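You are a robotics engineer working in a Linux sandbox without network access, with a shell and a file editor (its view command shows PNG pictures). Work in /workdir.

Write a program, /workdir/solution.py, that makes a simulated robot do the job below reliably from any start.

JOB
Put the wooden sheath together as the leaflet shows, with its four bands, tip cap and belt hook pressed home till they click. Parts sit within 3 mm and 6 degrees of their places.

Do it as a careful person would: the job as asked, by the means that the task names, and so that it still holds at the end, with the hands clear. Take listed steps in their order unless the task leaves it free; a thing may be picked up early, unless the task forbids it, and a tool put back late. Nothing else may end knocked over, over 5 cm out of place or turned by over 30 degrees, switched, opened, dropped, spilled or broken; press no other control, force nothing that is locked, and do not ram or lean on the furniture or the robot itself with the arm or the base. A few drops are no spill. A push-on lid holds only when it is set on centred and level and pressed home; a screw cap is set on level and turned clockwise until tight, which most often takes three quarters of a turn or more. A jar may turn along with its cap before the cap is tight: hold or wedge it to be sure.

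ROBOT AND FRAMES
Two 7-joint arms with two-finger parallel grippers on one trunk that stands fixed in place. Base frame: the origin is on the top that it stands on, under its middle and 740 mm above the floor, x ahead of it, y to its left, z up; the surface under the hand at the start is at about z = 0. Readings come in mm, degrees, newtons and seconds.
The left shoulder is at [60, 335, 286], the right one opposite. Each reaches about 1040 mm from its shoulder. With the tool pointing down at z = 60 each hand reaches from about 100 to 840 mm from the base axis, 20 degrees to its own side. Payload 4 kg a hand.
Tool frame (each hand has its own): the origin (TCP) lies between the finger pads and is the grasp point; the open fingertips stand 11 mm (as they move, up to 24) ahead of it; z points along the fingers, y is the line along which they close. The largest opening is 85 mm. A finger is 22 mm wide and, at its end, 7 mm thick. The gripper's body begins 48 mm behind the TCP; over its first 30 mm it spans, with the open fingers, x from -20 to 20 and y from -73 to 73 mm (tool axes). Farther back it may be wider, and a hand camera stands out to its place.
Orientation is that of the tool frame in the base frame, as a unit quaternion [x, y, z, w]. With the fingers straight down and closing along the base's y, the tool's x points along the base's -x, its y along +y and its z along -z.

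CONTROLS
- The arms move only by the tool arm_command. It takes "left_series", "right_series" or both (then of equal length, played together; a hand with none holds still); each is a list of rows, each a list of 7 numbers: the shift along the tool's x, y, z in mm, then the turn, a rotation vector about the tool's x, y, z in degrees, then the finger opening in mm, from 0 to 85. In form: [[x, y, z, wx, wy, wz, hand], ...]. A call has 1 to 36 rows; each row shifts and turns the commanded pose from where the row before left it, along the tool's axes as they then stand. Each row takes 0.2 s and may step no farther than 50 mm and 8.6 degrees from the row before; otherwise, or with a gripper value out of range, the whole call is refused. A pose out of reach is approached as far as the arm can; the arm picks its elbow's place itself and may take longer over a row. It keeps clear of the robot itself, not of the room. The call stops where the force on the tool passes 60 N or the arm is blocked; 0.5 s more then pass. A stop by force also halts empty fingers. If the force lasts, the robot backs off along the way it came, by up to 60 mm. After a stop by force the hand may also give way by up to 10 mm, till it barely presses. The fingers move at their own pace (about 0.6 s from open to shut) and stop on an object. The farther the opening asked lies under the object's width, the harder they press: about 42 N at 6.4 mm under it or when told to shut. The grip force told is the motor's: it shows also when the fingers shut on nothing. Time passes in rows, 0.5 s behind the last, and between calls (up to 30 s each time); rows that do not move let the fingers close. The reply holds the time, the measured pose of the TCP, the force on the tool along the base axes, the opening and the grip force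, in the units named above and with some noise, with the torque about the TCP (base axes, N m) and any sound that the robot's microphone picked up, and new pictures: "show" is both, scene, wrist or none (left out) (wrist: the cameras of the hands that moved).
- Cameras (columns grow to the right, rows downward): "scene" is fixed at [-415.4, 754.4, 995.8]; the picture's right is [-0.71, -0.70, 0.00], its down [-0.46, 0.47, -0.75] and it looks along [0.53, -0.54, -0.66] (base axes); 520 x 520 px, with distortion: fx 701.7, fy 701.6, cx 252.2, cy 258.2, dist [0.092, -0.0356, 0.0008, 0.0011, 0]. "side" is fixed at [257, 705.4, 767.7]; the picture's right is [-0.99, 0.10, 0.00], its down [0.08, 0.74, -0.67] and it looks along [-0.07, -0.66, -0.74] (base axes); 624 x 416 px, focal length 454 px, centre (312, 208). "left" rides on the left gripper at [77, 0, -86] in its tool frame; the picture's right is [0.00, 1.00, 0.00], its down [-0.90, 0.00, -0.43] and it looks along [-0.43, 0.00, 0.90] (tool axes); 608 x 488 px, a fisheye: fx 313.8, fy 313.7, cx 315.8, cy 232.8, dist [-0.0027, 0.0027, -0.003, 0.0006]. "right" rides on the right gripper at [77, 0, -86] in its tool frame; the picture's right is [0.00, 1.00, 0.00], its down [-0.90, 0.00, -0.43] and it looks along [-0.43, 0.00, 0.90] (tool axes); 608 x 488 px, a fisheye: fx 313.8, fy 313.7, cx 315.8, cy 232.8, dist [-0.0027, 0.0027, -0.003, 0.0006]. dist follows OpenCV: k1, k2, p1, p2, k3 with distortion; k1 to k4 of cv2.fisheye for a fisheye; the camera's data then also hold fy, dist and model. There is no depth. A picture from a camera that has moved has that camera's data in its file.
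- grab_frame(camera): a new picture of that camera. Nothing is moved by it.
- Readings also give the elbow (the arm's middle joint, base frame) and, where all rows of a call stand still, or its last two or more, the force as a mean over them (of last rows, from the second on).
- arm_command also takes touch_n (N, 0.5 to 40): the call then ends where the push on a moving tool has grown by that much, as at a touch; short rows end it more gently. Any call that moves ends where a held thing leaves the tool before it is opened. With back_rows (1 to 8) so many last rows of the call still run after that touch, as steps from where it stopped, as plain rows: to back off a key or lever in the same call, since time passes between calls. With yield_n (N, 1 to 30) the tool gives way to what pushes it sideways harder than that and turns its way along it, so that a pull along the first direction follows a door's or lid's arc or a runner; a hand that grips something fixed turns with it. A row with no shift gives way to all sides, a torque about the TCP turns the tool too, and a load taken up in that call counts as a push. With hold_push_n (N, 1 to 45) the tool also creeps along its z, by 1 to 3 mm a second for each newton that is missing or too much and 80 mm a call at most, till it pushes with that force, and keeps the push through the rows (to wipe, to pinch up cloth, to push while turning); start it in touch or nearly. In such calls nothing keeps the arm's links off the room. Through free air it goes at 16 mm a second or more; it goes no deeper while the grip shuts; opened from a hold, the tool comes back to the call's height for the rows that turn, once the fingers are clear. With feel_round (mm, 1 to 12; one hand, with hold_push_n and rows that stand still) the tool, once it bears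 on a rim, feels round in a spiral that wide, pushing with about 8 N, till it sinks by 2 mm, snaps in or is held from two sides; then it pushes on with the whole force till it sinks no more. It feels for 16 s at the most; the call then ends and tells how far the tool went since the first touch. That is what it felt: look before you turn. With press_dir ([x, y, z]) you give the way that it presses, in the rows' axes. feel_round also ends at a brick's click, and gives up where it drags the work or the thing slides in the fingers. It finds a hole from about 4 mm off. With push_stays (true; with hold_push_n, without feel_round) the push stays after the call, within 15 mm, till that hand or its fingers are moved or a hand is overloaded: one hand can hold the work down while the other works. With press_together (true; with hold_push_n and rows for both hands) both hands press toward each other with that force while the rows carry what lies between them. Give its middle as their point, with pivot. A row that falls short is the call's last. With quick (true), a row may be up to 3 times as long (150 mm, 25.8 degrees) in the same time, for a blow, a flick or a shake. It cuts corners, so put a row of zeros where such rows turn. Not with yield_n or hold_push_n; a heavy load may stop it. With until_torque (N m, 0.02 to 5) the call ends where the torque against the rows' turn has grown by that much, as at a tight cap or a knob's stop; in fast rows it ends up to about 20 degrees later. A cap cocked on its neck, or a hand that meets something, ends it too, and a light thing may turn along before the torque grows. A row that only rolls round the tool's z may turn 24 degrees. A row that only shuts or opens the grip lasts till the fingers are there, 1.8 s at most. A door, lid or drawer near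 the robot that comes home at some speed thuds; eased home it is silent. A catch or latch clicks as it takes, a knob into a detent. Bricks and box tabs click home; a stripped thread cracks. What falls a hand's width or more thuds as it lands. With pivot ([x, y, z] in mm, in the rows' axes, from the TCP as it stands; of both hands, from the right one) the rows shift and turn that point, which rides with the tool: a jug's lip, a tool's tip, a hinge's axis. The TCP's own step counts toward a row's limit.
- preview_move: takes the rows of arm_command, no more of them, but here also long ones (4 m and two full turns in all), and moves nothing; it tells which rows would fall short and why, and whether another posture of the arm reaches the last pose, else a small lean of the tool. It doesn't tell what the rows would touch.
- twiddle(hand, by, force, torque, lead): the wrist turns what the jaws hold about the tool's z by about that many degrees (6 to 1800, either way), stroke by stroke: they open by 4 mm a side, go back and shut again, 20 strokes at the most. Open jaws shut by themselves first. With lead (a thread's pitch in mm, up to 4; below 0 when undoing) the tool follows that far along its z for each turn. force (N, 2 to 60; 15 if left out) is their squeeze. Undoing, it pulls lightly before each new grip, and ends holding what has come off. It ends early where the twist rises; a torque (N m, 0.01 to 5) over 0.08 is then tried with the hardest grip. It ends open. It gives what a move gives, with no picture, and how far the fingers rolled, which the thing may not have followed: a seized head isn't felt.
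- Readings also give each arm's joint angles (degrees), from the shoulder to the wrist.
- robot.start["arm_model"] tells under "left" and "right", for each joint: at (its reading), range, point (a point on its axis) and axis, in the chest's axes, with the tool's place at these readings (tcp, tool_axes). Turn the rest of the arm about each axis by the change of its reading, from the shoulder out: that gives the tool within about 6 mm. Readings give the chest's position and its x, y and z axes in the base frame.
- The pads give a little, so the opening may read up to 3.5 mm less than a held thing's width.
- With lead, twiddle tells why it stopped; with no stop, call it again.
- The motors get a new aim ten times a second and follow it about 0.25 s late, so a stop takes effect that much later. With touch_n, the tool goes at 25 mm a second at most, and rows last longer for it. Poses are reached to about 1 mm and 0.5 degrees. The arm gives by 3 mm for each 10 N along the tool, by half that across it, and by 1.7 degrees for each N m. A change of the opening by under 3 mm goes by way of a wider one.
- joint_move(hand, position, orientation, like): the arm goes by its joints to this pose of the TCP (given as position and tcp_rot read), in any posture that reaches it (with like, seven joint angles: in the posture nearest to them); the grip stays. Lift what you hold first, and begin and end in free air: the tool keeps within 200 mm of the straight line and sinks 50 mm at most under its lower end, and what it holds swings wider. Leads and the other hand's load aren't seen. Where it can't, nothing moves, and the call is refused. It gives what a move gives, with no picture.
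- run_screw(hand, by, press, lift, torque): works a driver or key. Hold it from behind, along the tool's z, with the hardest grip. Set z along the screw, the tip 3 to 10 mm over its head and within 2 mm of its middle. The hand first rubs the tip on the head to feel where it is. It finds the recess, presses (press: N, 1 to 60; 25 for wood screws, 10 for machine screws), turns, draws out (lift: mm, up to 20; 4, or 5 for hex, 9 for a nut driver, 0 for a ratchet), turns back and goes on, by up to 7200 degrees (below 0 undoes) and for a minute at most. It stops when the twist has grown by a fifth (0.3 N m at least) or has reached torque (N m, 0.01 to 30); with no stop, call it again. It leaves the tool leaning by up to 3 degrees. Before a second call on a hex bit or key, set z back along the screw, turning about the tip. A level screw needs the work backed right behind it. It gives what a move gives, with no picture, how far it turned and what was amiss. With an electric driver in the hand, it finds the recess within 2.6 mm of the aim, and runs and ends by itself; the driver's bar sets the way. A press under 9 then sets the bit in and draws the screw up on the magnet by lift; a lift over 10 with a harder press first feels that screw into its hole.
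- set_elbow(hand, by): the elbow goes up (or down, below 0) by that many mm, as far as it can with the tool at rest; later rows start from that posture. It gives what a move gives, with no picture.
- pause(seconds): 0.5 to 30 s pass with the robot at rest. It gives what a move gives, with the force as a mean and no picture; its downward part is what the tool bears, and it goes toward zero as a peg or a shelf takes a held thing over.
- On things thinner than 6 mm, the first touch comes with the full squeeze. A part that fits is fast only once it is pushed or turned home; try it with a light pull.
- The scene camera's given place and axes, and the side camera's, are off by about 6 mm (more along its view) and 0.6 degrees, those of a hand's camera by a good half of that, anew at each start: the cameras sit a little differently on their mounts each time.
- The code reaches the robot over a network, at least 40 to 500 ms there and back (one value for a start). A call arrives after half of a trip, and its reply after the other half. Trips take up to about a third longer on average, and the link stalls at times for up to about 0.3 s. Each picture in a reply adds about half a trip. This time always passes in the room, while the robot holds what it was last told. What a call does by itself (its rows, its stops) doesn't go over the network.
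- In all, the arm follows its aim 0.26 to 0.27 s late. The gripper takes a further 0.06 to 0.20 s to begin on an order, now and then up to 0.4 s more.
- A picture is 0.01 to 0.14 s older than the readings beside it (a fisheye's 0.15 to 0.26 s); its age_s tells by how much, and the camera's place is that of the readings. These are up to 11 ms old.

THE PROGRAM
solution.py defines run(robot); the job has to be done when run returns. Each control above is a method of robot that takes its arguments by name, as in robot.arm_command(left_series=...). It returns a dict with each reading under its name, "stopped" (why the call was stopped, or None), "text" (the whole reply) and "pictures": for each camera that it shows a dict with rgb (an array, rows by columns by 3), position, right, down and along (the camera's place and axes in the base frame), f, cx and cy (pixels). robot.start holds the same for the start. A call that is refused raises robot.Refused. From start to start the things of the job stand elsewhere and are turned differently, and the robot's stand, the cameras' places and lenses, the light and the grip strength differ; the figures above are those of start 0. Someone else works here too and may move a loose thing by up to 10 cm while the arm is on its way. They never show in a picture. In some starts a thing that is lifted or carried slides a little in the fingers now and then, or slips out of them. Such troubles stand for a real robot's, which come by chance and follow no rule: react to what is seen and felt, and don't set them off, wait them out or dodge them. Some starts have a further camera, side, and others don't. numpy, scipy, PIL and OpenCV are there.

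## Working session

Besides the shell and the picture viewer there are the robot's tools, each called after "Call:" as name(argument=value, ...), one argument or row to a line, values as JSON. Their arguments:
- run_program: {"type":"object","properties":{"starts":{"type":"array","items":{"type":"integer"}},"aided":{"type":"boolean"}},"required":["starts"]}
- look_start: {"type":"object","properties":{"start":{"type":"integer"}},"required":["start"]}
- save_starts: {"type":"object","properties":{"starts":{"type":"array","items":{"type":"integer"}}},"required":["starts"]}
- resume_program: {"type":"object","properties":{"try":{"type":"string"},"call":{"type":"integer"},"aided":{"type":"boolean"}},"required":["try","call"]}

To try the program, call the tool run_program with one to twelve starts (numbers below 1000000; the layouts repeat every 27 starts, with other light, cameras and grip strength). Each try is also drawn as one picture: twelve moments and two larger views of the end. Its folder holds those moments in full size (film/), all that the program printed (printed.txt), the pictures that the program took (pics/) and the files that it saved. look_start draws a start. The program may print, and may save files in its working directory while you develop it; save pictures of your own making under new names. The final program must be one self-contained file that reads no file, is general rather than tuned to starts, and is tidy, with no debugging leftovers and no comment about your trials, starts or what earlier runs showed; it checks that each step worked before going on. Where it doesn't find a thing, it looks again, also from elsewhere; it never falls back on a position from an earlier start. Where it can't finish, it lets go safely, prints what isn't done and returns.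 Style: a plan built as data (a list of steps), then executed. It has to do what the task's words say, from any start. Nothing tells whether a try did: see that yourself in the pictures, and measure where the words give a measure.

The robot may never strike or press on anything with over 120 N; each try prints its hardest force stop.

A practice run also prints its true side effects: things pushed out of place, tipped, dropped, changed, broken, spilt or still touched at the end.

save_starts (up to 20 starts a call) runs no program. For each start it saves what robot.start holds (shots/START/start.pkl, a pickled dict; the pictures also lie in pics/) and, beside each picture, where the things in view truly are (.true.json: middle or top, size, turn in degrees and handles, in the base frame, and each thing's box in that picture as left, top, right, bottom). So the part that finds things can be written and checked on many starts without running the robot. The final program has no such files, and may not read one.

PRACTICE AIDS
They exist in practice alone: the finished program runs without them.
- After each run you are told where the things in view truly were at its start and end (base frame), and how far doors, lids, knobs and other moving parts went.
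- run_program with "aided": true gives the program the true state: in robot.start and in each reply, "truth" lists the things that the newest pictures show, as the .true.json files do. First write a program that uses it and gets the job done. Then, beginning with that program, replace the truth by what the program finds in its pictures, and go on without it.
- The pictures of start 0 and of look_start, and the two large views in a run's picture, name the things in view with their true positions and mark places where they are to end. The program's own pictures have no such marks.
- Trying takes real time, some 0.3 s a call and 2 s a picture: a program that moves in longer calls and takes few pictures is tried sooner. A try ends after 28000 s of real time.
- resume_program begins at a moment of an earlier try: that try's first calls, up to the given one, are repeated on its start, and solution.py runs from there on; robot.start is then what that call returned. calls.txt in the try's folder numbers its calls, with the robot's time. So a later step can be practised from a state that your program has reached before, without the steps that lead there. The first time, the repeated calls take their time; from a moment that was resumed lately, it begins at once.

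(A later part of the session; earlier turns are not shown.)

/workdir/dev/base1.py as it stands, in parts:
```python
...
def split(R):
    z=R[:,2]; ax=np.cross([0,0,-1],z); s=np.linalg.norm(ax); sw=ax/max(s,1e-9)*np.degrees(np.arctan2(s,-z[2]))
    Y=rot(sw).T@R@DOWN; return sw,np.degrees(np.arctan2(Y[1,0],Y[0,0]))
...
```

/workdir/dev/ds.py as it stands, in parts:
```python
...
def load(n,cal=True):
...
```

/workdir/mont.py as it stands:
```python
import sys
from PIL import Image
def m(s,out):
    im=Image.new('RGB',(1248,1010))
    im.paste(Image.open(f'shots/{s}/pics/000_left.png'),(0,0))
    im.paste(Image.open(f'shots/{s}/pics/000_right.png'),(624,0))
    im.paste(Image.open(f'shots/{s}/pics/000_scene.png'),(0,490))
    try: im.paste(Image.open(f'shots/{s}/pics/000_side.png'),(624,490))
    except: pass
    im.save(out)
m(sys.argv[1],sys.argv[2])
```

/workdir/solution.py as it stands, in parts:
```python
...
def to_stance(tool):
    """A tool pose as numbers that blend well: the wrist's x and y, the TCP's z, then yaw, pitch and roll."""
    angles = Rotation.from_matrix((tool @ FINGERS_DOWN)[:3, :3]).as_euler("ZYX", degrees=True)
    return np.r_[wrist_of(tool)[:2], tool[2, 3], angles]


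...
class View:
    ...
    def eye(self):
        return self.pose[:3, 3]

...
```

View /workdir/runs/045_start223/film.png

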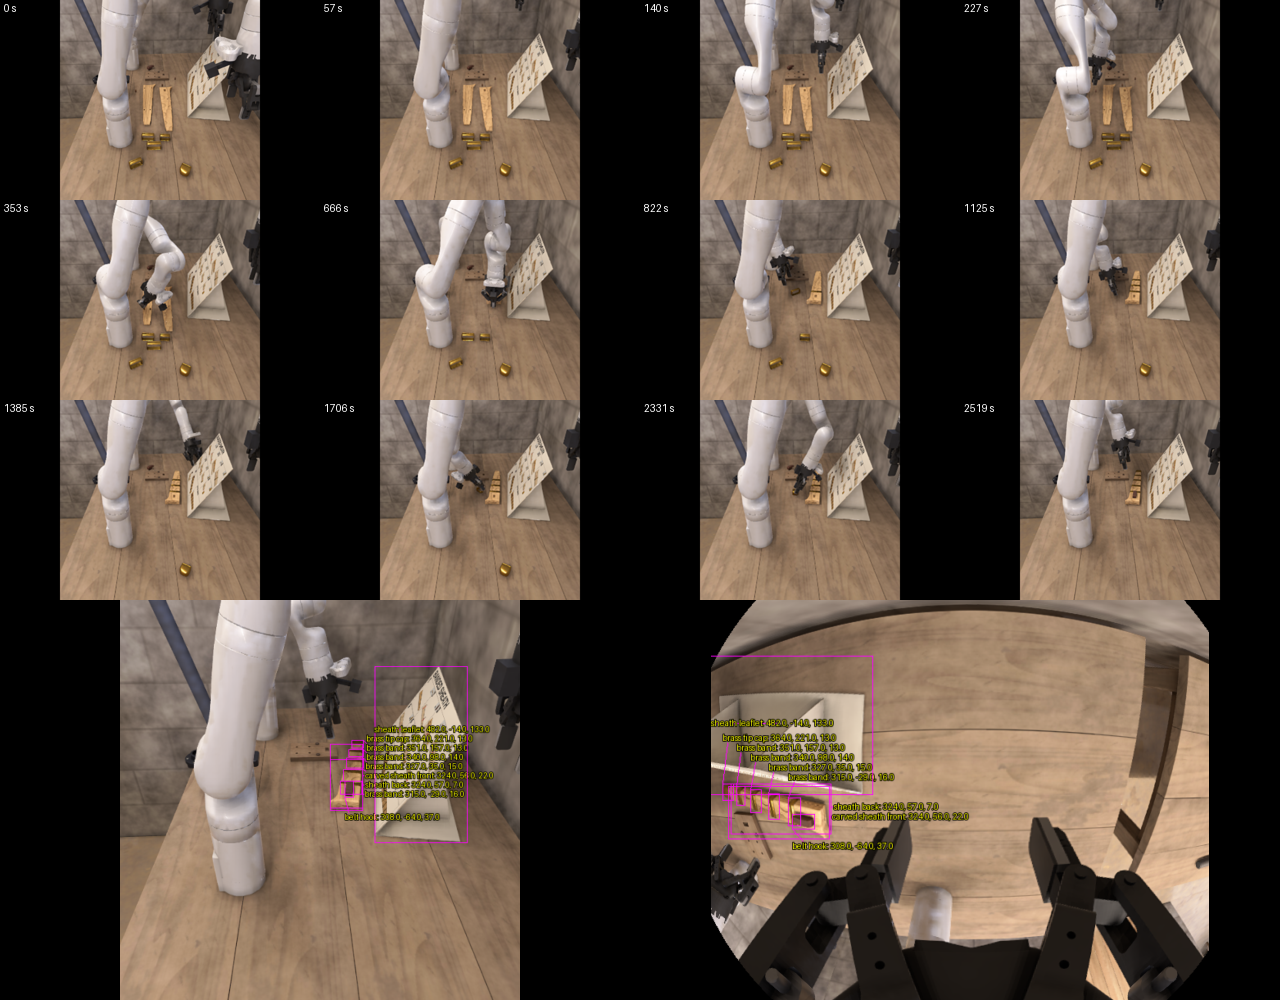

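```bash
cd /workdir; cat > /tmp/map.py <<'E'
import sys,glob,json,os,re,numpy as np
run=sys.argv[1]; lo,hi=int(sys.argv[2]),int(sys.argv[3])
calls=[l.split() for l in open(f'runs/{run}/calls.txt')]
grabs=[c for c in calls if len(c)>3 and c[3]=='grab_frame']
pics=sorted([p for p in glob.glob(f'runs/{run}/pics/*.png') if not os.path.basename(p).startswith('000_')],key=lambda p:int(os.path.basename(p).split('_')[0]))
print(len(grabs),len(pics))
sys.path.insert(0,'.')
import solution as S
def campose(p):
    j=json.load(open(p[:-4]+'.json')); T=np.eye(4); T[:3,0]=j['right'];T[:3,1]=j['down'];T[:3,2]=j['along'];T[:3,3]=j['position']; return T
M=np.eye(4); M[:3,0]=(0,1,0); M[:3,1]=(-.903,0,-.43); M[:3,2]=(-.43,0,.903); M[:3,3]=(77,0,-86)
for g,p in zip(grabs,pics):
    if lo<=int(g[0])<=hi:
        T=campose(p)@np.linalg.inv(M)
        if T[2,3]<110: print(g[0],g[1],os.path.basename(p),S.to_stance(T).round(0))
E
python /tmp/map.py 045_start223 640 1300; cat dev/mont.py; sed -n 1,60p dev/kin.py
```

```text
179 179
646 1105.8 703_left.png [ 247. -256.   73.   85.   15.   -0.]
664 1135.8 722_left.png [ 354.    1.   72. -180.  -25.   -0.]
688 1167.4 746_left.png [ 131.   15.   87. -150.   15.    0.]
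692 1174.5 750_left.png [258. -95.  94.  90. -30.   0.]
699 1185.2 758_left.png [415.  23.  72. 161. -32.   0.]
722 1230.0 781_left.png [389. 422.  72. -90. -32.  -0.]
744 1277.6 804_left.png [273.  61.  97.  90.  45.   0.]
763 1310.8 823_left.png [ 333.   72.   72. -150.  -25.    0.]
786 1340.8 847_left.png [ 105.   -7.   86. -165.   15.   -0.]
791 1349.6 852_left.png [ 276. -137.   95.  105.  -30.   -0.]
799 1361.7 860_left.png [ 378.  124.   71. -146.  -32.   -0.]
859 1465.3 922_left.png [ 207. -169.   99.   30.  -30.    0.]
863 1472.1 926_left.png [165.   9.  86. 135.  15.   0.]
870 1481.9 933_left.png [ 270.  -53.   88. -150.   15.    0.]
880 1498.9 943_right.png [ 340.   81.   97. -180.   -0.    0.]
883 1502.5 946_right.png [ 164.   -9.   87. -135.   15.   -0.]
890 1512.1 953_right.png [402.  38.  89. -15.  15.   0.]
897 1525.0 960_right.png [191. -22.  87. 165.  15.   0.]
900 1527.7 963_right.png [178. -60.  86. 165.  15.   0.]
903 1530.9 966_right.png [103.  73.  87. 165.  15.  -0.]
906 1535.8 969_right.png [ 382.  115.   97. -150.  -30.    0.]
910 1544.4 974_right.png [ 213. -585.   90. -135.   15.    0.]
914 1552.3 978_right.png [ 161.  178.   88. -105.   15.    0.]
918 1559.8 982_right.png [305. 176. 101. 135. -30.  -0.]
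931 1579.3 995_left.png [ 377.  125.   72. -146.  -32.    0.]
959 1631.9 1024_left.png [ 377.  122.   73. -146.  -32.    0.]
989 1682.7 1054_left.png [ 105.   -7.   88. -165.   15.    0.]
994 1690.7 1059_left.png [ 321. -120.   94.  120.  -30.   -0.]
1001 1704.0 1066_left.png [ 90. -68.  72.  33. -32.   0.]
1024 1747.2 1090_left.png [ 124. -149.   71.   60.  -32.    0.]
1082 1845.8 1149_left.png [ 211. -168.   97.   30.  -30.   -0.]
1086 1852.5 1153_left.png [166.   9.  87. 135.  15.   0.]
1093 1862.4 1160_left.png [ 275.  -53.   88. -150.   15.   -0.]
1103 1877.8 1170_right.png [339.  80.  97. 180.   0.  -0.]
1106 1881.5 1173_right.png [ 168.   -7.   87. -135.   14.   -0.]
1114 1893.3 1182_right.png [401.  38.  88. -15.  15.  -0.]
1122 1908.6 1190_right.png [177. -63.  84. 165.  15.   0.]
1125 1911.5 1193_right.png [191. -21.  89. 165.  15.   0.]
1128 1914.5 1196_right.png [ 72.  35.  88. 165.  15.  -0.]
1132 1920.9 1200_right.png [ 293.  146.   95. -120.  -30.    0.]
1136 1929.4 1204_right.png [ 212. -584.   85. -135.   15.    0.]
1140 1937.9 1208_right.png [ 162.  180.   89. -105.   15.   -0.]
1144 1946.1 1212_right.png [306. 176. 103. 135. -30.   0.]
1157 1966.5 1225_left.png [ 124. -153.   70.   61.  -32.   -0.]
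1186 2018.6 1255_left.png [ 123. -154.   70.   61.  -32.    0.]
1217 2073.5 1286_left.png [355. -83.  72. 150. -32.   0.]
1239 2116.9 1309_left.png [389. 421.  74. -90. -32.  -0.]
1260 2153.3 1330_left.png [ 328.  209.   97. -120.  -45.    0.]
1281 2194.7 1351_left.png [334. -73.  72. 150. -25.   0.]
1297 2221.5 1368_right.png [308. -69.  74.  80. -25.  -0.]
import sys,glob,cv2,numpy as np
run=sys.argv[1]; ims=[]
for n in sys.argv[2:]:
    f=glob.glob(f'/workdir/runs/{run}/pics/{n}_*.png')[0]; im=cv2.imread(f); cv2.putText(im,n,(4,24),0,.9,(0,255,255),2); ims.append(cv2.resize(im,None,fx=.66,fy=.66,interpolation=cv2.INTER_AREA))
while len(ims)%4: ims.append(ims[0]*0)
cv2.imwrite('/workdir/pics/a.png',np.vstack([np.hstack(ims[i:i+4]) for i in range(0,len(ims),4)]))
"""kinematic rehearsal of the whole plan: kin.py MODE seeds..."""
import sys,pickle,glob,time,io,contextlib; sys.path.insert(0,'/workdir/dev')
import lib as L
from stub import *
class KS(Stub):
    def __init__(s,n):
        super().__init__(n); s.n=n; s.start['left_joint angles']=s.state['left_joint angles']=[0,20,0,90,0,60,0]; s.minw={'left':0,'right':0}; s.state.update({'text':'','stopped':None}); s.calls=0
        for h in s.minw: s.state[h+'_mean force']=[0,0,0]
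    def arm_command(s,**kw):
        st=super().arm_command(**kw); s.calls+=1
        for h in s.minw:
            if h+'_series' in kw:
                st[h+'_gripper_width']=max(st[h+'_gripper_width'],s.minw[h])
        return st
    def set_elbow(s,**kw): return s.state
def rest_pose(shape,c,yaw,k=0,floor=0): return shift(c[0],c[1],floor)@turn(z=yaw)@shape.rests[k]
def lay_out(b,n,rng,mode):
    T=truth(n); b.note_leaflet(leaflet(n)); d=90*round(heading(b.leaflet.pose)/90); near=lambda y:d+wrap(2*(y-d))/2
    pegs=list(b.pegs)
    for t in T:
        nm,c,y=t['name'],t['centre'],t['yaw']
        if 'back' in nm: b.body.pose=rest_pose(BACK,c,near(y+14))
        elif 'front' in nm: b.front.pose=rest_pose(FRONT,c,near(y))
        elif 'peg' in nm: pegs.pop().pose=rest_pose(PEG,c,(y+100)*(t["tilt"]>45),int(t['tilt']>45),11*(c[2]>15))
        elif 'band' in nm: k={58:0,53:1,48:2,43:3}[int(max(t['size']))]; b.brass[k].pose=rest_pose(BANDS[k],c,near(y+38*(k==3)))
        elif 'cap' in nm: b.brass[4].pose=rest_pose(CAP,c,near(y+12))
        elif 'hook' in nm: b.hook.pose=rest_pose(HOOK,c,y+180*rng.integers(2),int(t['tilt']>45))
    fs=sorted(glob.glob(f'/workdir/runs/0[23]*_start{n}/state_*'))
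    if fs:
        S=pickle.load(open(sorted([f for f in fs if f.split('/')[-2]==fs[-1].split('/')[-2]],key=lambda s:int(s.split('_')[-1][:-4]))[0],'rb'))['things']
        if S[12][1] is not None: b.plate.pose=S[12][1]
        if S[0][1] is not None and norm(S[0][1][:3,3]-b.body.pose[:3,3])<25: b.body.pose=S[0][1]
    def free(t,pose): r=b.room(t); P=placed(pose,t.shape.skin); return r.gap(P,False)>-0.5 and r.wall_gap(P).min()>20 and P[:,0].min()>0
    PY={0:390,2:390,3:390,10:390,23:390,13:340,22:340,4:290,5:290,19:290,21:290,24:290,15:240,25:240,18:240,7:190,17:190}
    b.plate.pose=shift(272.4-50*(n==7),PY[n]) if n in PY else shift(109.8,-27.7)@turn(z=90) if n in (8,11,20) else shift(890.7,27.7)@turn(z=-90)
    for p in pegs:
        while True:
            q=b.body.pose@shift(rng.uniform(-150,200),rng.uniform(-120,200))@PEG.rests[0]
            if free(p,q): p.pose=q; break
    note=''
    if mode:
        for t in [b.hook] if mode==3 else rng.choice([b.body,b.front,b.hook,*b.pegs,*b.brass],3,replace=False):
            if t is b.body and any(p.middle[2]>15 for p in b.pegs): continue
            for _ in range(50):
                c=t.middle+np.r_[unit(rng.normal(size=2))*rng.uniform(20,100),0]
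                if mode==1: q=rest_pose(t.shape,c,heading(t.pose)+rng.uniform(-40,40)) if t.shape is not PEG else rest_pose(PEG,c,0)
                else:
                    c=c+(np.array([400,0,0])-c)*rng.uniform()*(t.shape.colour!='wood')
                    q=rest_pose(t.shape,c,rng.uniform(-180,180) if t.shape.colour!='wood' else heading(t.pose)+rng.uniform(-30,30),rng.integers(4*(mode==3),len(t.shape.rests)))
                    q=q@shift(*t.shape.middle)@t.shape.looks[rng.integers(len(t.shape.looks))]@shift(*-t.shape.middle)
                if free(t,q): t.pose=q; note+=f' {t.shape.name}@{t.middle.round().astype(int).tolist()}'; break
    return note
LOG=[]; real={k:getattr(L,k) for k in('close_on','take','put_down','make_plan')}
def close_on(b,h,t,hold): b.rig.robot.minw[h.name]=hold.width; real['close_on'](b,h,t,hold)
real["let_go"]=L.let_go
def let_go(h,*a): h.rig.robot.minw[h.name]=0; real["let_go"](h,*a)
L.let_go=let_go
def shove(b,w,f): b.rig.clicks+=1; return True
def take(b,t,g): real['take'](b,t,g); LOG.append((t.shape.name,g))
def afresh(b): b.stand_chosen=False
```

```bash
cd /workdir; sed -n 60,120p dev/kin.py; sed -n 1,175p src/80_banding.py; cat dev/stub.py
```

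```text
def afresh(b): b.stand_chosen=False
def look_at(b): L.look_at_body(b)
def press_down(h,f): h.rig.clicks+=1
L.close_on,L.shove,L.take,L.start_afresh,L.look_over,L.press_down=close_on,shove,take,afresh,look_at,press_down
L.confirm=L.look_in_hand=lambda *a,**k:None; L.find_room=lambda b:b.note_leaflet(leaflet(b.rig.robot.n));
def nudge(b,t):
    r=real['nudge'](b,t)
    if t.lost: t.pose=shift(*(b.active.tool[:3,3]-t.middle)*0)@shift(*W[0]*35)@t.pose
    print('nudged',r,t.shape.name,t.middle.round(),W[0].round(1)); return r
real['snatch']=L.snatch
def snatch(b,t):
    m=t.middle; r=real['snatch'](b,t); t.lost=False; print('snatched',r,t.shape.name,m.round(),t.middle.round()); return r
L.snatch=snatch; _lift=L.lift
def lift(h,by):
    if h.rig.robot.minw[h.name]==0: h.rig.robot.minw[h.name]=h.grasp.hold.width
    return _lift(h,by)
L.lift=lift
W=[np.zeros(3)]; real['nudge']=L.nudge; L.nudge=nudge; _mv=L.Hand.move
def mv(h,g,step=25.,**k):
    if k.get('touch_n')==8: W[0]=unit(g[:3,3]-h.tool[:3,3])
    return _mv(h,g,step,**k)
L.Hand.move=mv; L.Hand.picture=lambda h:True; L.count_pegs=lambda b:L.look_at_body(b,30)
_cs=L.choose_stand
def cs(b):
    c0=L.cost_here(b); _cs(b)
L.choose_stand=cs; _th=L.thread
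def th(b,part):
    if 0: print(f'then {L.cost_here(b):.1f} best {L.best_stands(b,b.room(b.body))[1]:.1f}')
    _th(b,part)
L.thread=th
def rehearse(seed,mode,verbose=False):
    n=seed%27; rng=np.random.default_rng(seed); robot=KS(n); LOG.clear(); info={'note':''}
    def survey(b):
        info['b']=b; info['note']=lay_out(b,n,rng,mode); b.surveyed=True
        for t in [b.hook,*b.pegs,*b.brass]:
            if not(b.look(t.middle,175) or b.look(t.middle,260)): print('no look',t.shape.name,t.middle)
    L.survey=survey; L.MOST_TRIES=7; t0=time.time(); out=io.StringIO()
    with contextlib.redirect_stdout(sys.stdout if verbose else out): L.run(robot)
    import collections; c=collections.Counter(n for n,_ in LOG)
    lines=[l[:60] for l in out.getvalue().strip().split('\n') if 'put together' not in l]
    print(seed,n,'OK ' if 'put together' in out.getvalue() else 'FAIL',f'{time.time()-t0:.0f}s rows {robot.rows} takes',' '.join(f'{c[s.name]}' for s in(PEG,BACK,FRONT,SHEATH,*BANDS,CAP,HOOK)),f'worst {max([0]+[g.cost for _,g in LOG]):.1f}',list(dict.fromkeys(lines)),info['note'] if lines else '',flush=True)
    return info['b']
if __name__=='__main__':
    for s in sys.argv[2:]: rehearse(int(s),int(sys.argv[1]))
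# ---------------------------------------------------------------- bands and cap: one hand holds the sheath, the other slides them on

TIP_X, TIP_Z = 335.0, 9.9
CAP_ENTRY_Z = 8.0       # the cap has little play and only the tip's upper edge is rounded to lead it in, so it is aimed low
# For each part: where its origin is when it is home (x, z), how far its leading edge is ahead of that, and where the sheath is held.
BRASS_SEATS = {BANDS[0]: (77.5, 14.2, 7.5, 42), BANDS[1]: (142.5, 13.3, 7.5, 106), BANDS[2]: (207.5, 12.4, 7.5, 166),
               BANDS[3]: (267.5, 11.5, 7.5, 166), CAP: (315.0, 10.6, 0.0, 166)}
BALANCED_X = 106        # held nearer to the mouth than this, the sheath tips in the fingers
WAITING_X = 180.0       # where the first band is left while the sheath is taken anew by its mouth
LIFTS = 14.0, 45.0
BUTT = grip_pose((-16, 0, 0.5), 0, 0, 0)    # the shut fingers, upright behind the mouth


def holder_hold(x):
    """The hand leans toward the mouth, away from the other one."""
    return Hold(low_corner(x, 1.5, 0, WORK_LEAN, wood_width(x)), wood_width(x))


def stand_costs(bench, room, holder, poses):
    """What it costs to work on the sheath at each of some poses, with this hand holding it and the arms not crossed."""
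    needs = [(holder, holder_hold(x).pose, wood_width(x)) for x in (42, 106, 166)] + [(holder, BUTT, 0)] * (not bench.brass[0].home)
    places = [(shape, x, z + 1.5) for shape, (x, z, _, _) in BRASS_SEATS.items()] + [(BANDS[0], TIP_X + 25, TIP_Z + LIFTS[1])]
    needs += [(holder.other, shift(x, 0, z) @ HOLDS[shape][0].pose, HOLDS[shape][0].width) for shape, x, z in places]
    askew = np.abs(wrap(heading(poses) + 90 * holder.side))
    costs = np.where(askew < 50, askew / 100 + np.abs(wrap(heading(poses) - heading(bench.body.pose))) / 150, np.inf)
    for hand, tool, _ in needs:
        able = np.flatnonzero(np.isfinite(costs))
        costs[able[~room.in_reach(hand.side, poses[able] @ tool) | (wrist_of(poses[able] @ tool)[:, 0] < 180)]] = np.inf
    able = np.flatnonzero(np.isfinite(costs))
    costs[able[room.gap(placed(poses[able], thinned(SHEATH.skin, 12))) < -2]] = np.inf
    for hand, tool, width in needs:
        able = np.flatnonzero(np.isfinite(costs))
        costs[able] += grasp_costs(bench, room, hand, poses[able] @ tool, width)[0] / 3
    return costs + norm(placed(poses, SHEATH.middle[None])[:, 0] - bench.body.middle) / 500


def best_stands(bench, room):
    """The easiest poses for working on the sheath, and what the very best costs."""
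    spots, yaws = table_grid((460, 0), 260, 20).reshape(-1, 3), np.arange(-180, 180, 10)
    poses = np.array([shift(*spot) for spot in spots])[:, None] @ np.array([turn(z=yaw) @ SHEATH.rests[0] for yaw in yaws])
    poses = poses.reshape(-1, 4, 4)
    costs = np.min([stand_costs(bench, room, hand, poses) for hand in bench.hands], 0)
    return [poses[i] for i in np.argsort(costs)[:8] if costs[i] < costs.min() + 0.3], costs.min()


def clear_stand(bench):
    """Move one thing out of the best place for working on the sheath; tells whether that could be done."""
    for pose in best_stands(bench, bench.room(bare=True))[0][:1]:
        line = placed(pose, [(x, 0, 0) for x in range(-30, 440, 15)])
        in_the_way = [thing for thing in bench.loose() if thing is not bench.body and gap_to(thing, line) < 65]
        return any(move_away(bench, thing, line, 75) for thing in sorted(in_the_way, key=lambda thing: gap_to(thing, line)))
    return False


def holder_of(bench):
    """The hand on the side of the sheath's mouth."""
    return bench.hands[int(heading(bench.body.pose) > 0)]


def cost_here(bench):
    return stand_costs(bench, bench.room(bench.body), holder_of(bench), bench.body.pose[None])[0]


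def choose_stand(bench):
    """Carry the sheath to where both hands can work on it, unless it lies about as well already.

    Till a band is on, it would come apart in a fall; so if a good place is free from the start, the bare back goes there.
    """
    body = bench.body
    locate(bench, body)
    poses, cost = best_stands(bench, bench.room(body))
    bench.stand_chosen = body.shape is BACK     # which is not insisted on if it goes wrong
    if cost_here(bench) > cost + 0.8 and (body.shape is SHEATH or cost < 2.5):
        carry(bench, body, poses)
    bench.stand_chosen = True


def find_holder(bench):
    """The hand that is to hold the sheath, once that lies where both hands can work on it and has been looked over."""
    for _ in range(5):
        look_over(bench)
        if bench.stand_chosen and np.isfinite(cost_here(bench)):
            return holder_of(bench)
        choose_stand(bench)
        if np.isinf(cost_here(bench)) and not clear_stand(bench):
            break
    raise Trouble("no place was found where both hands can work on the sheath")


def grasp_at(bench, hand, thing, hold):
    """The grasp of a thing where it lies on the table, be it the sheath or a part on it."""
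    costs, openings = grasp_costs(bench, bench.room(bench.body), hand, (thing.pose @ hold.pose)[None], hold.width)
    return Grasp(hand, hold, thing.pose, openings[0], costs[0])


def place_on_sheath(bench, part):
    return (inverse(bench.body.pose) @ part.pose)[:3, 3]


def slide(bench, worker, x, z, y=0.0, **how):
    """Move the held part to a place on the sheath; tells whether it was stopped."""
    return worker.move(bench.body.pose @ shift(x, y, z) @ inverse(worker.load.seat), **how)


def slide_along(bench, worker, x, z):
    """Slide the held part along the sheath; where it catches on an edge, back off and try a little to the side."""
    part = worker.load
    way = np.sign(x - place_on_sheath(bench, part)[0])
    for dy, dz in ((0, 0), (0, 1), (0, -1.2), (1, 0.5), (-1, 0.5), (0, -2.4), (0, 2), (2, 0), (-2, 0), (0, -3.6), (0, 3.5)):
        if dy or dz:
            slide(bench, worker, place_on_sheath(bench, part)[0] - 4 * way, z + dz, dy, step=2)
        stopped = slide(bench, worker, x, z + dz, dy, step=5, touch_n=5)
        bench.rig.check_loads()
        if (x - place_on_sheath(bench, part)[0]) * way < (1 if stopped else 5):
            return
    raise Trouble(f"the {part.shape.name} is stuck on the sheath")


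def shove(bench, worker, force):
    """Push the held part toward the mouth till it resists with this force, or pull if that is below 0; tells whether it resisted."""
    worker.ease()
    way = -np.sign(force) * bench.body.pose[:3, 0]
    stopped = worker.move(shift(*(1.3 * abs(force) + (10 if force > 0 else 3)) * way) @ worker.tool, 0.8, touch_n=abs(force))
    bench.rig.check_loads()
    return bool(stopped)


def push_home(bench, worker):
    """Press the held part against its seat till it clicks; one that may or may not have come loose need only stand a light pull."""
    part, rig, clicks = worker.load, bench.rig, bench.rig.clicks
    x, z, _, _ = BRASS_SEATS[part.shape]
    if place_on_sheath(bench, part)[0] > x + 9:
        slide_along(bench, worker, x + 4, z)
    for force in (6, 9):
        if rig.clicks == clicks:
            shove(bench, worker, force)
        if bench.hears_fast(part, clicks) or (part.clicked and shove(bench, worker, -3)):
            part.clicked, part.home, part.tried = True, True, rig.clicks == clicks
            return
        if part.shape is CAP and place_on_sheath(bench, part)[0] < x - 10:
            worker.move(shift(*65 * bench.body.pose[:3, 0]) @ worker.tool, 5, touch_n=10)
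            raise Trouble("the tip cap has missed the tip")


def on_sheath(bench, part, margin=10.0):
    if part not in bench.brass:
        return False
    x, y, z = place_on_sheath(bench, part)
    return 60 < x < TIP_X - margin and abs(y) < 10 and abs(z - 12) < 10


def leave_on_sheath(bench, worker):
    part = worker.load
    x, z, _, _ = BRASS_SEATS[part.shape]
    let_go(worker, worker.width + 12, bench.body)
    part.seat = shift(x if part.home else max(part.seat[0, 3], x), 0, z)


def lay_down(bench):
    """Lower the sheath gently to where it lay, together with a loose part that a hand may hold on it, and draw both hands clear."""
    body, worker = bench.body, bench.body.carrier.other
    if worker.load and worker.load.home:
        leave_on_sheath(bench, worker)
    hands = [hand for hand in bench.hands if hand.load is body or on_sheath(bench, hand.load)]
    floor = 1.8 if any(hand.load is not body for hand in hands) else rest_height(bench, body)
    back = np.clip((body.carrier.grasp.pose - body.pose)[:2, 3], -10, 10)
    for aside, stop, step in ((back, floor + 4, 6.0), ((0, 0), floor - 1, 0.7)):
        gripped_at = placed(inverse(body.pose), body.carrier.tool[:3, 3])[0]
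        move = np.r_[aside, min(stop - placed(body.pose, (gripped_at, 0, 0))[2], -0.01)]
        steps = np.linspace(0, move, int(np.ceil(norm(move) / step)) + 1)[1:]
        if bench.rig.play({hand: np.array([shift(*each) @ hand.tool for each in steps]) for hand in hands}, touch_n=7):
            break
    body.ride(None)
    for hand in sorted(hands, key=lambda hand: hand.load is body):
        if hand.load is body:
import sys,pickle,glob; sys.path.insert(0,'/workdir/dev')
from lib import *
from lay import truth
np.set_printoptions(suppress=True,linewidth=160,precision=1)
class Stub:
    class Refused(Exception): pass
    def __init__(s,n):
        s.start=pickle.load(open(f'/workdir/shots/{n}/start.pkl','rb')); s.state=dict(s.start); s.T={}; s.rows=0
        for h in('left','right'):
            T=shift(*s.start[h+'_position']); T[:3,:3]=Rotation.from_quat(s.start[h+'_tcp_rot']).as_matrix(); s.T[h]=T
    def arm_command(s,**kw):
        s.state=dict(s.state)
        for h,side in(('left',1),('right',-1)):
            for r in kw.get(h+'_series',[]):
                assert norm(np.array(r[:3]))<=50 and norm(np.array(r[3:6]))<=8.6
                s.T[h]=s.T[h]@from_six(r[:6]); s.state[h+'_gripper_width']=r[6]; s.rows+=1
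            T=s.T[h]; s.state.update({h+'_position':T[:3,3],h+'_tcp_rot':Rotation.from_matrix(T[:3,:3]).as_quat(),h+'_elbow':elbow_of(side,T,10)})
        return s.state
    def preview_move(s,**kw): return {'text':'ok'}
    def set_elbow(s,**kw): return s.state
    def grab_frame(s,camera): return s.start
def leaflet(n):
    t=[t for t in truth(n) if 'leaflet' in t['name']][0]; return shift(*t['centre'][:2])@turn(z=t['yaw'])
if __name__=='__main__':
    for n in range(27):
        b=Bench(Stub(n)); b.note_leaflet(leaflet(n)); out=[]
        for h in b.hands:
            b=Bench(Stub(n)); b.note_leaflet(leaflet(n)); h=b.hands[h.side<0]
            try: b.park(h); b.park(h.other); out.append(b.rig.robot.rows)
            except Trouble as e: out.append(str(e))
        print(n,[b.parks[h][:3,3].round().tolist() for h in b.hands],out)
```

```bash
cd /workdir; python dev/mont.py 045_start223 823 860 888 995 1021 1024 1066 1090 1115 1225 1251 1286; grep -n -B3 -A25 "def blend" src/10_geometry.py; cat src/55_holds.py
```

```text
75-    return tools
76-
77-
78:def blend(stances, step, swing):
79-    """Tool poses along the legs between stances, about step mm and at most swing degrees apart."""
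80-    out = []
81-    for a, b in zip(stances, stances[1:]):
82-        length = 12 * norm(np.diff(from_stances(np.linspace(a, b, 13))[:, :3, 3], axis=0)).max()
83-        count = int(np.ceil(max(length / step, np.abs(b[3:] - a[3:]).sum() / swing, 1e-3)))
84-        out.append(np.linspace(a, b, count + 1)[1:])
85-    return from_stances(np.vstack(out))
86-
87-
88-def corners(low, high):
89-    return np.array(list(itertools.product(*zip(low, high))), float)
90-
91-
92-def box_skin(low, high, gap):
93-    """Points on the faces of a box, at most gap apart."""
94-    axes = [np.linspace(a, b, int(np.ceil((b - a) / gap)) + 1) for a, b in zip(low, high)]
95-    grid = np.stack(np.meshgrid(*axes), -1).reshape(-1, 3)
96-    return grid[(np.isclose(grid, low) | np.isclose(grid, high)).any(1)]
97-
98-
99-def thinned(points, gap):
100-    """The lowest point in each cell of a grid."""
101-    points = points[np.argsort(points[:, 2])]
102-    return points[np.unique((points / gap).round(), axis=0, return_index=True)[1]]
103-
# ---------------------------------------------------------------- ways to hold each part

@dataclass(eq=False)
class Hold:
    """Where the tool is in a part's frame, how wide the part is there, and how much less good this is than the best."""
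    pose: np.ndarray
    width: float
    cost: float = 0.0
    rough: bool = False         # good for moving the part, but not for fitting it


def low_corner(x, z, yaw, lean, width):
    """The tool pose whose fingertips have their lower corner at this x and z."""
    return grip_pose((x, 0, z), yaw, lean, width, 11 * np.sign(lean))


def centred(x, z, yaw, lean, width):
    """The tool pose whose fingertips have their middle at this x, and their lower corner at this z."""
    return grip_pose((x, 0, z + 11 * abs(np.sin(np.radians(lean)))), yaw, lean, width)


def upright_holds(places, bottom, width, leans=(0, -15, 15, -30, 30)):
    """Holds across y from above, for some places along x; width tells how wide the part is at each."""
    return [Hold(centred(x + np.cos(np.radians(yaw)) * lean / 10, bottom, yaw, lean, width(x)), width(x),
                 cost=abs(lean) / 30 + abs(x - places[0]) / 60)
            for x in places for yaw in (0, 180) for lean in leans]


def tumbling_holds(frame, half_x, half_z, width):
    """Holds across a box's y, slanted so that it can be taken lying on one side and put down on the next."""
    holds = []
    for quarter, yaw in itertools.product(range(4), (0, 180)):
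        long, high = (half_z, half_x) if quarter % 2 else (half_x, half_z)
        inward = (long - 1.5 - 22 * np.cos(np.radians(32))) * np.cos(np.radians(yaw))
        holds.append(Hold(frame @ turn(y=90 * quarter) @ low_corner(inward, 1.5 - high, yaw, 32, width), width, 1.5))
    return holds


def endwise_holds(frame, length, x, z):
    """Holds by a part's two ends, for where there is no room beside it."""
    return [Hold(frame @ turn(z=quarter) @ centred(x, z, yaw, lean, length), length, 3.0, True)
            for quarter in (90, -90) for yaw, lean in ((180, 30), (180, 45), (0, -30), (0, -45))]


def brass_holds(shape, length, width, height):
    """The first hold is the one for threading: the hand leans toward the sheath's tip, with its camera underneath."""
    middle = shape.middle[0]
    frame = shift(middle)
    holds = ([Hold(frame @ centred(min(5, 15 - middle), 2.2 - height / 2, 180, WORK_LEAN, width), width)]
             + upright_holds([middle, 6][:1 + (shape is CAP)], 3 - height / 2, lambda x: width, ALL_LEANS)
             + tumbling_holds(frame, length / 2, height / 2, width)[:4]
             + tumbling_holds(frame @ turn(x=90), length / 2, width / 2, height)[:4]
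             + endwise_holds(frame, length, *((-2, 1.8 - height / 2) if shape is CAP else (width / 2 - 8, height / 2 - 16))))
    every_way = [replace(hold, pose=look @ hold.pose) for look in shape.looks for hold in holds]
    return [every_way[i] for i in sorted(np.unique([hold.pose.round(2) + 0.0 for hold in every_way], axis=0, return_index=True)[1])]


def peg_holds():
    """For a standing peg, also hard by a wall; for one that lies and is to be stood up; and for one that lies and is only to be moved."""
    lying = turn(y=-90)
    by_the_edge = [grip_pose((0, 0, 1.5), 0, 0, 6, across) for across in (8.5, -8.5)]
    return ([Hold(grip_pose((0, 0, 1.5), 0, 0, 6, 6.5), 6)]
            + [Hold(low_corner(-np.sign(lean) * inward, z, 0, lean, 6), 6, abs(lean) / 25 + 0.5 * (lean < 0) + (size > 30) + z - 0.6)
               for size, inward, z in ((15, 4.0, 0.6), (30, 2.5, 0.6), (45, 0.0, 0.6), (45, 0.0, 3.0)) for lean in (size, -size)]
            + [Hold(pose, 6, 1.0) for pose in by_the_edge]
            + [Hold(shift(z=0.6) @ turn(x=roll) @ shift(z=-1.5) @ pose, 6.5, 6.0, True) for pose in by_the_edge for roll in (30, -30)]
            + [Hold(lying @ low_corner(4.6, -2.4, 0, -60, 6), 6, 1.0), Hold(lying @ centred(5, -2.3, 0, 0, 6), 6, 0.5)]
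            + [Hold(lying @ low_corner(-lean / 20, -2.4, 0, lean, 6), 6, 2.0) for lean in (-30, 30)])


def wood_width(x):
    return 2 * half_width(x)


WORK_LEAN = 25.0
ALL_LEANS = 0, -15, 15, -30, 30, -45, 45, -60
HOLDS = {
    PEG: peg_holds(),
    BACK: upright_holds([150, 118], 1.5, wood_width),
    FRONT: (upright_holds([150, 118, 180], 3.0, wood_width)
            + [replace(hold, cost=hold.cost + 3, rough=True) for hold in upright_holds([150, 118], 6.5, wood_width, (0, -20, 20))]),
    SHEATH: upright_holds([115, 166], 1.5, wood_width),
    CAP: brass_holds(CAP, 35, 36, 25),
    HOOK: (upright_holds([0], 2.0, lambda x: 18, ALL_LEANS) + tumbling_holds(shift(*HOOK.middle) @ turn(z=90), 8.8, 13, 49.6)
           + endwise_holds(shift(*HOOK.middle), 49.6, -2, -10)
           + [Hold(centred(x, 6.0, yaw, -60, 18), 18, 4.0, True) for x, yaw in ((13, 0), (-8, 180))]),
    **{band: brass_holds(band, 15, *size) for band, size in zip(BANDS, [(58, 32), (53, 30), (48, 28), (43, 26.5)])},
}
```

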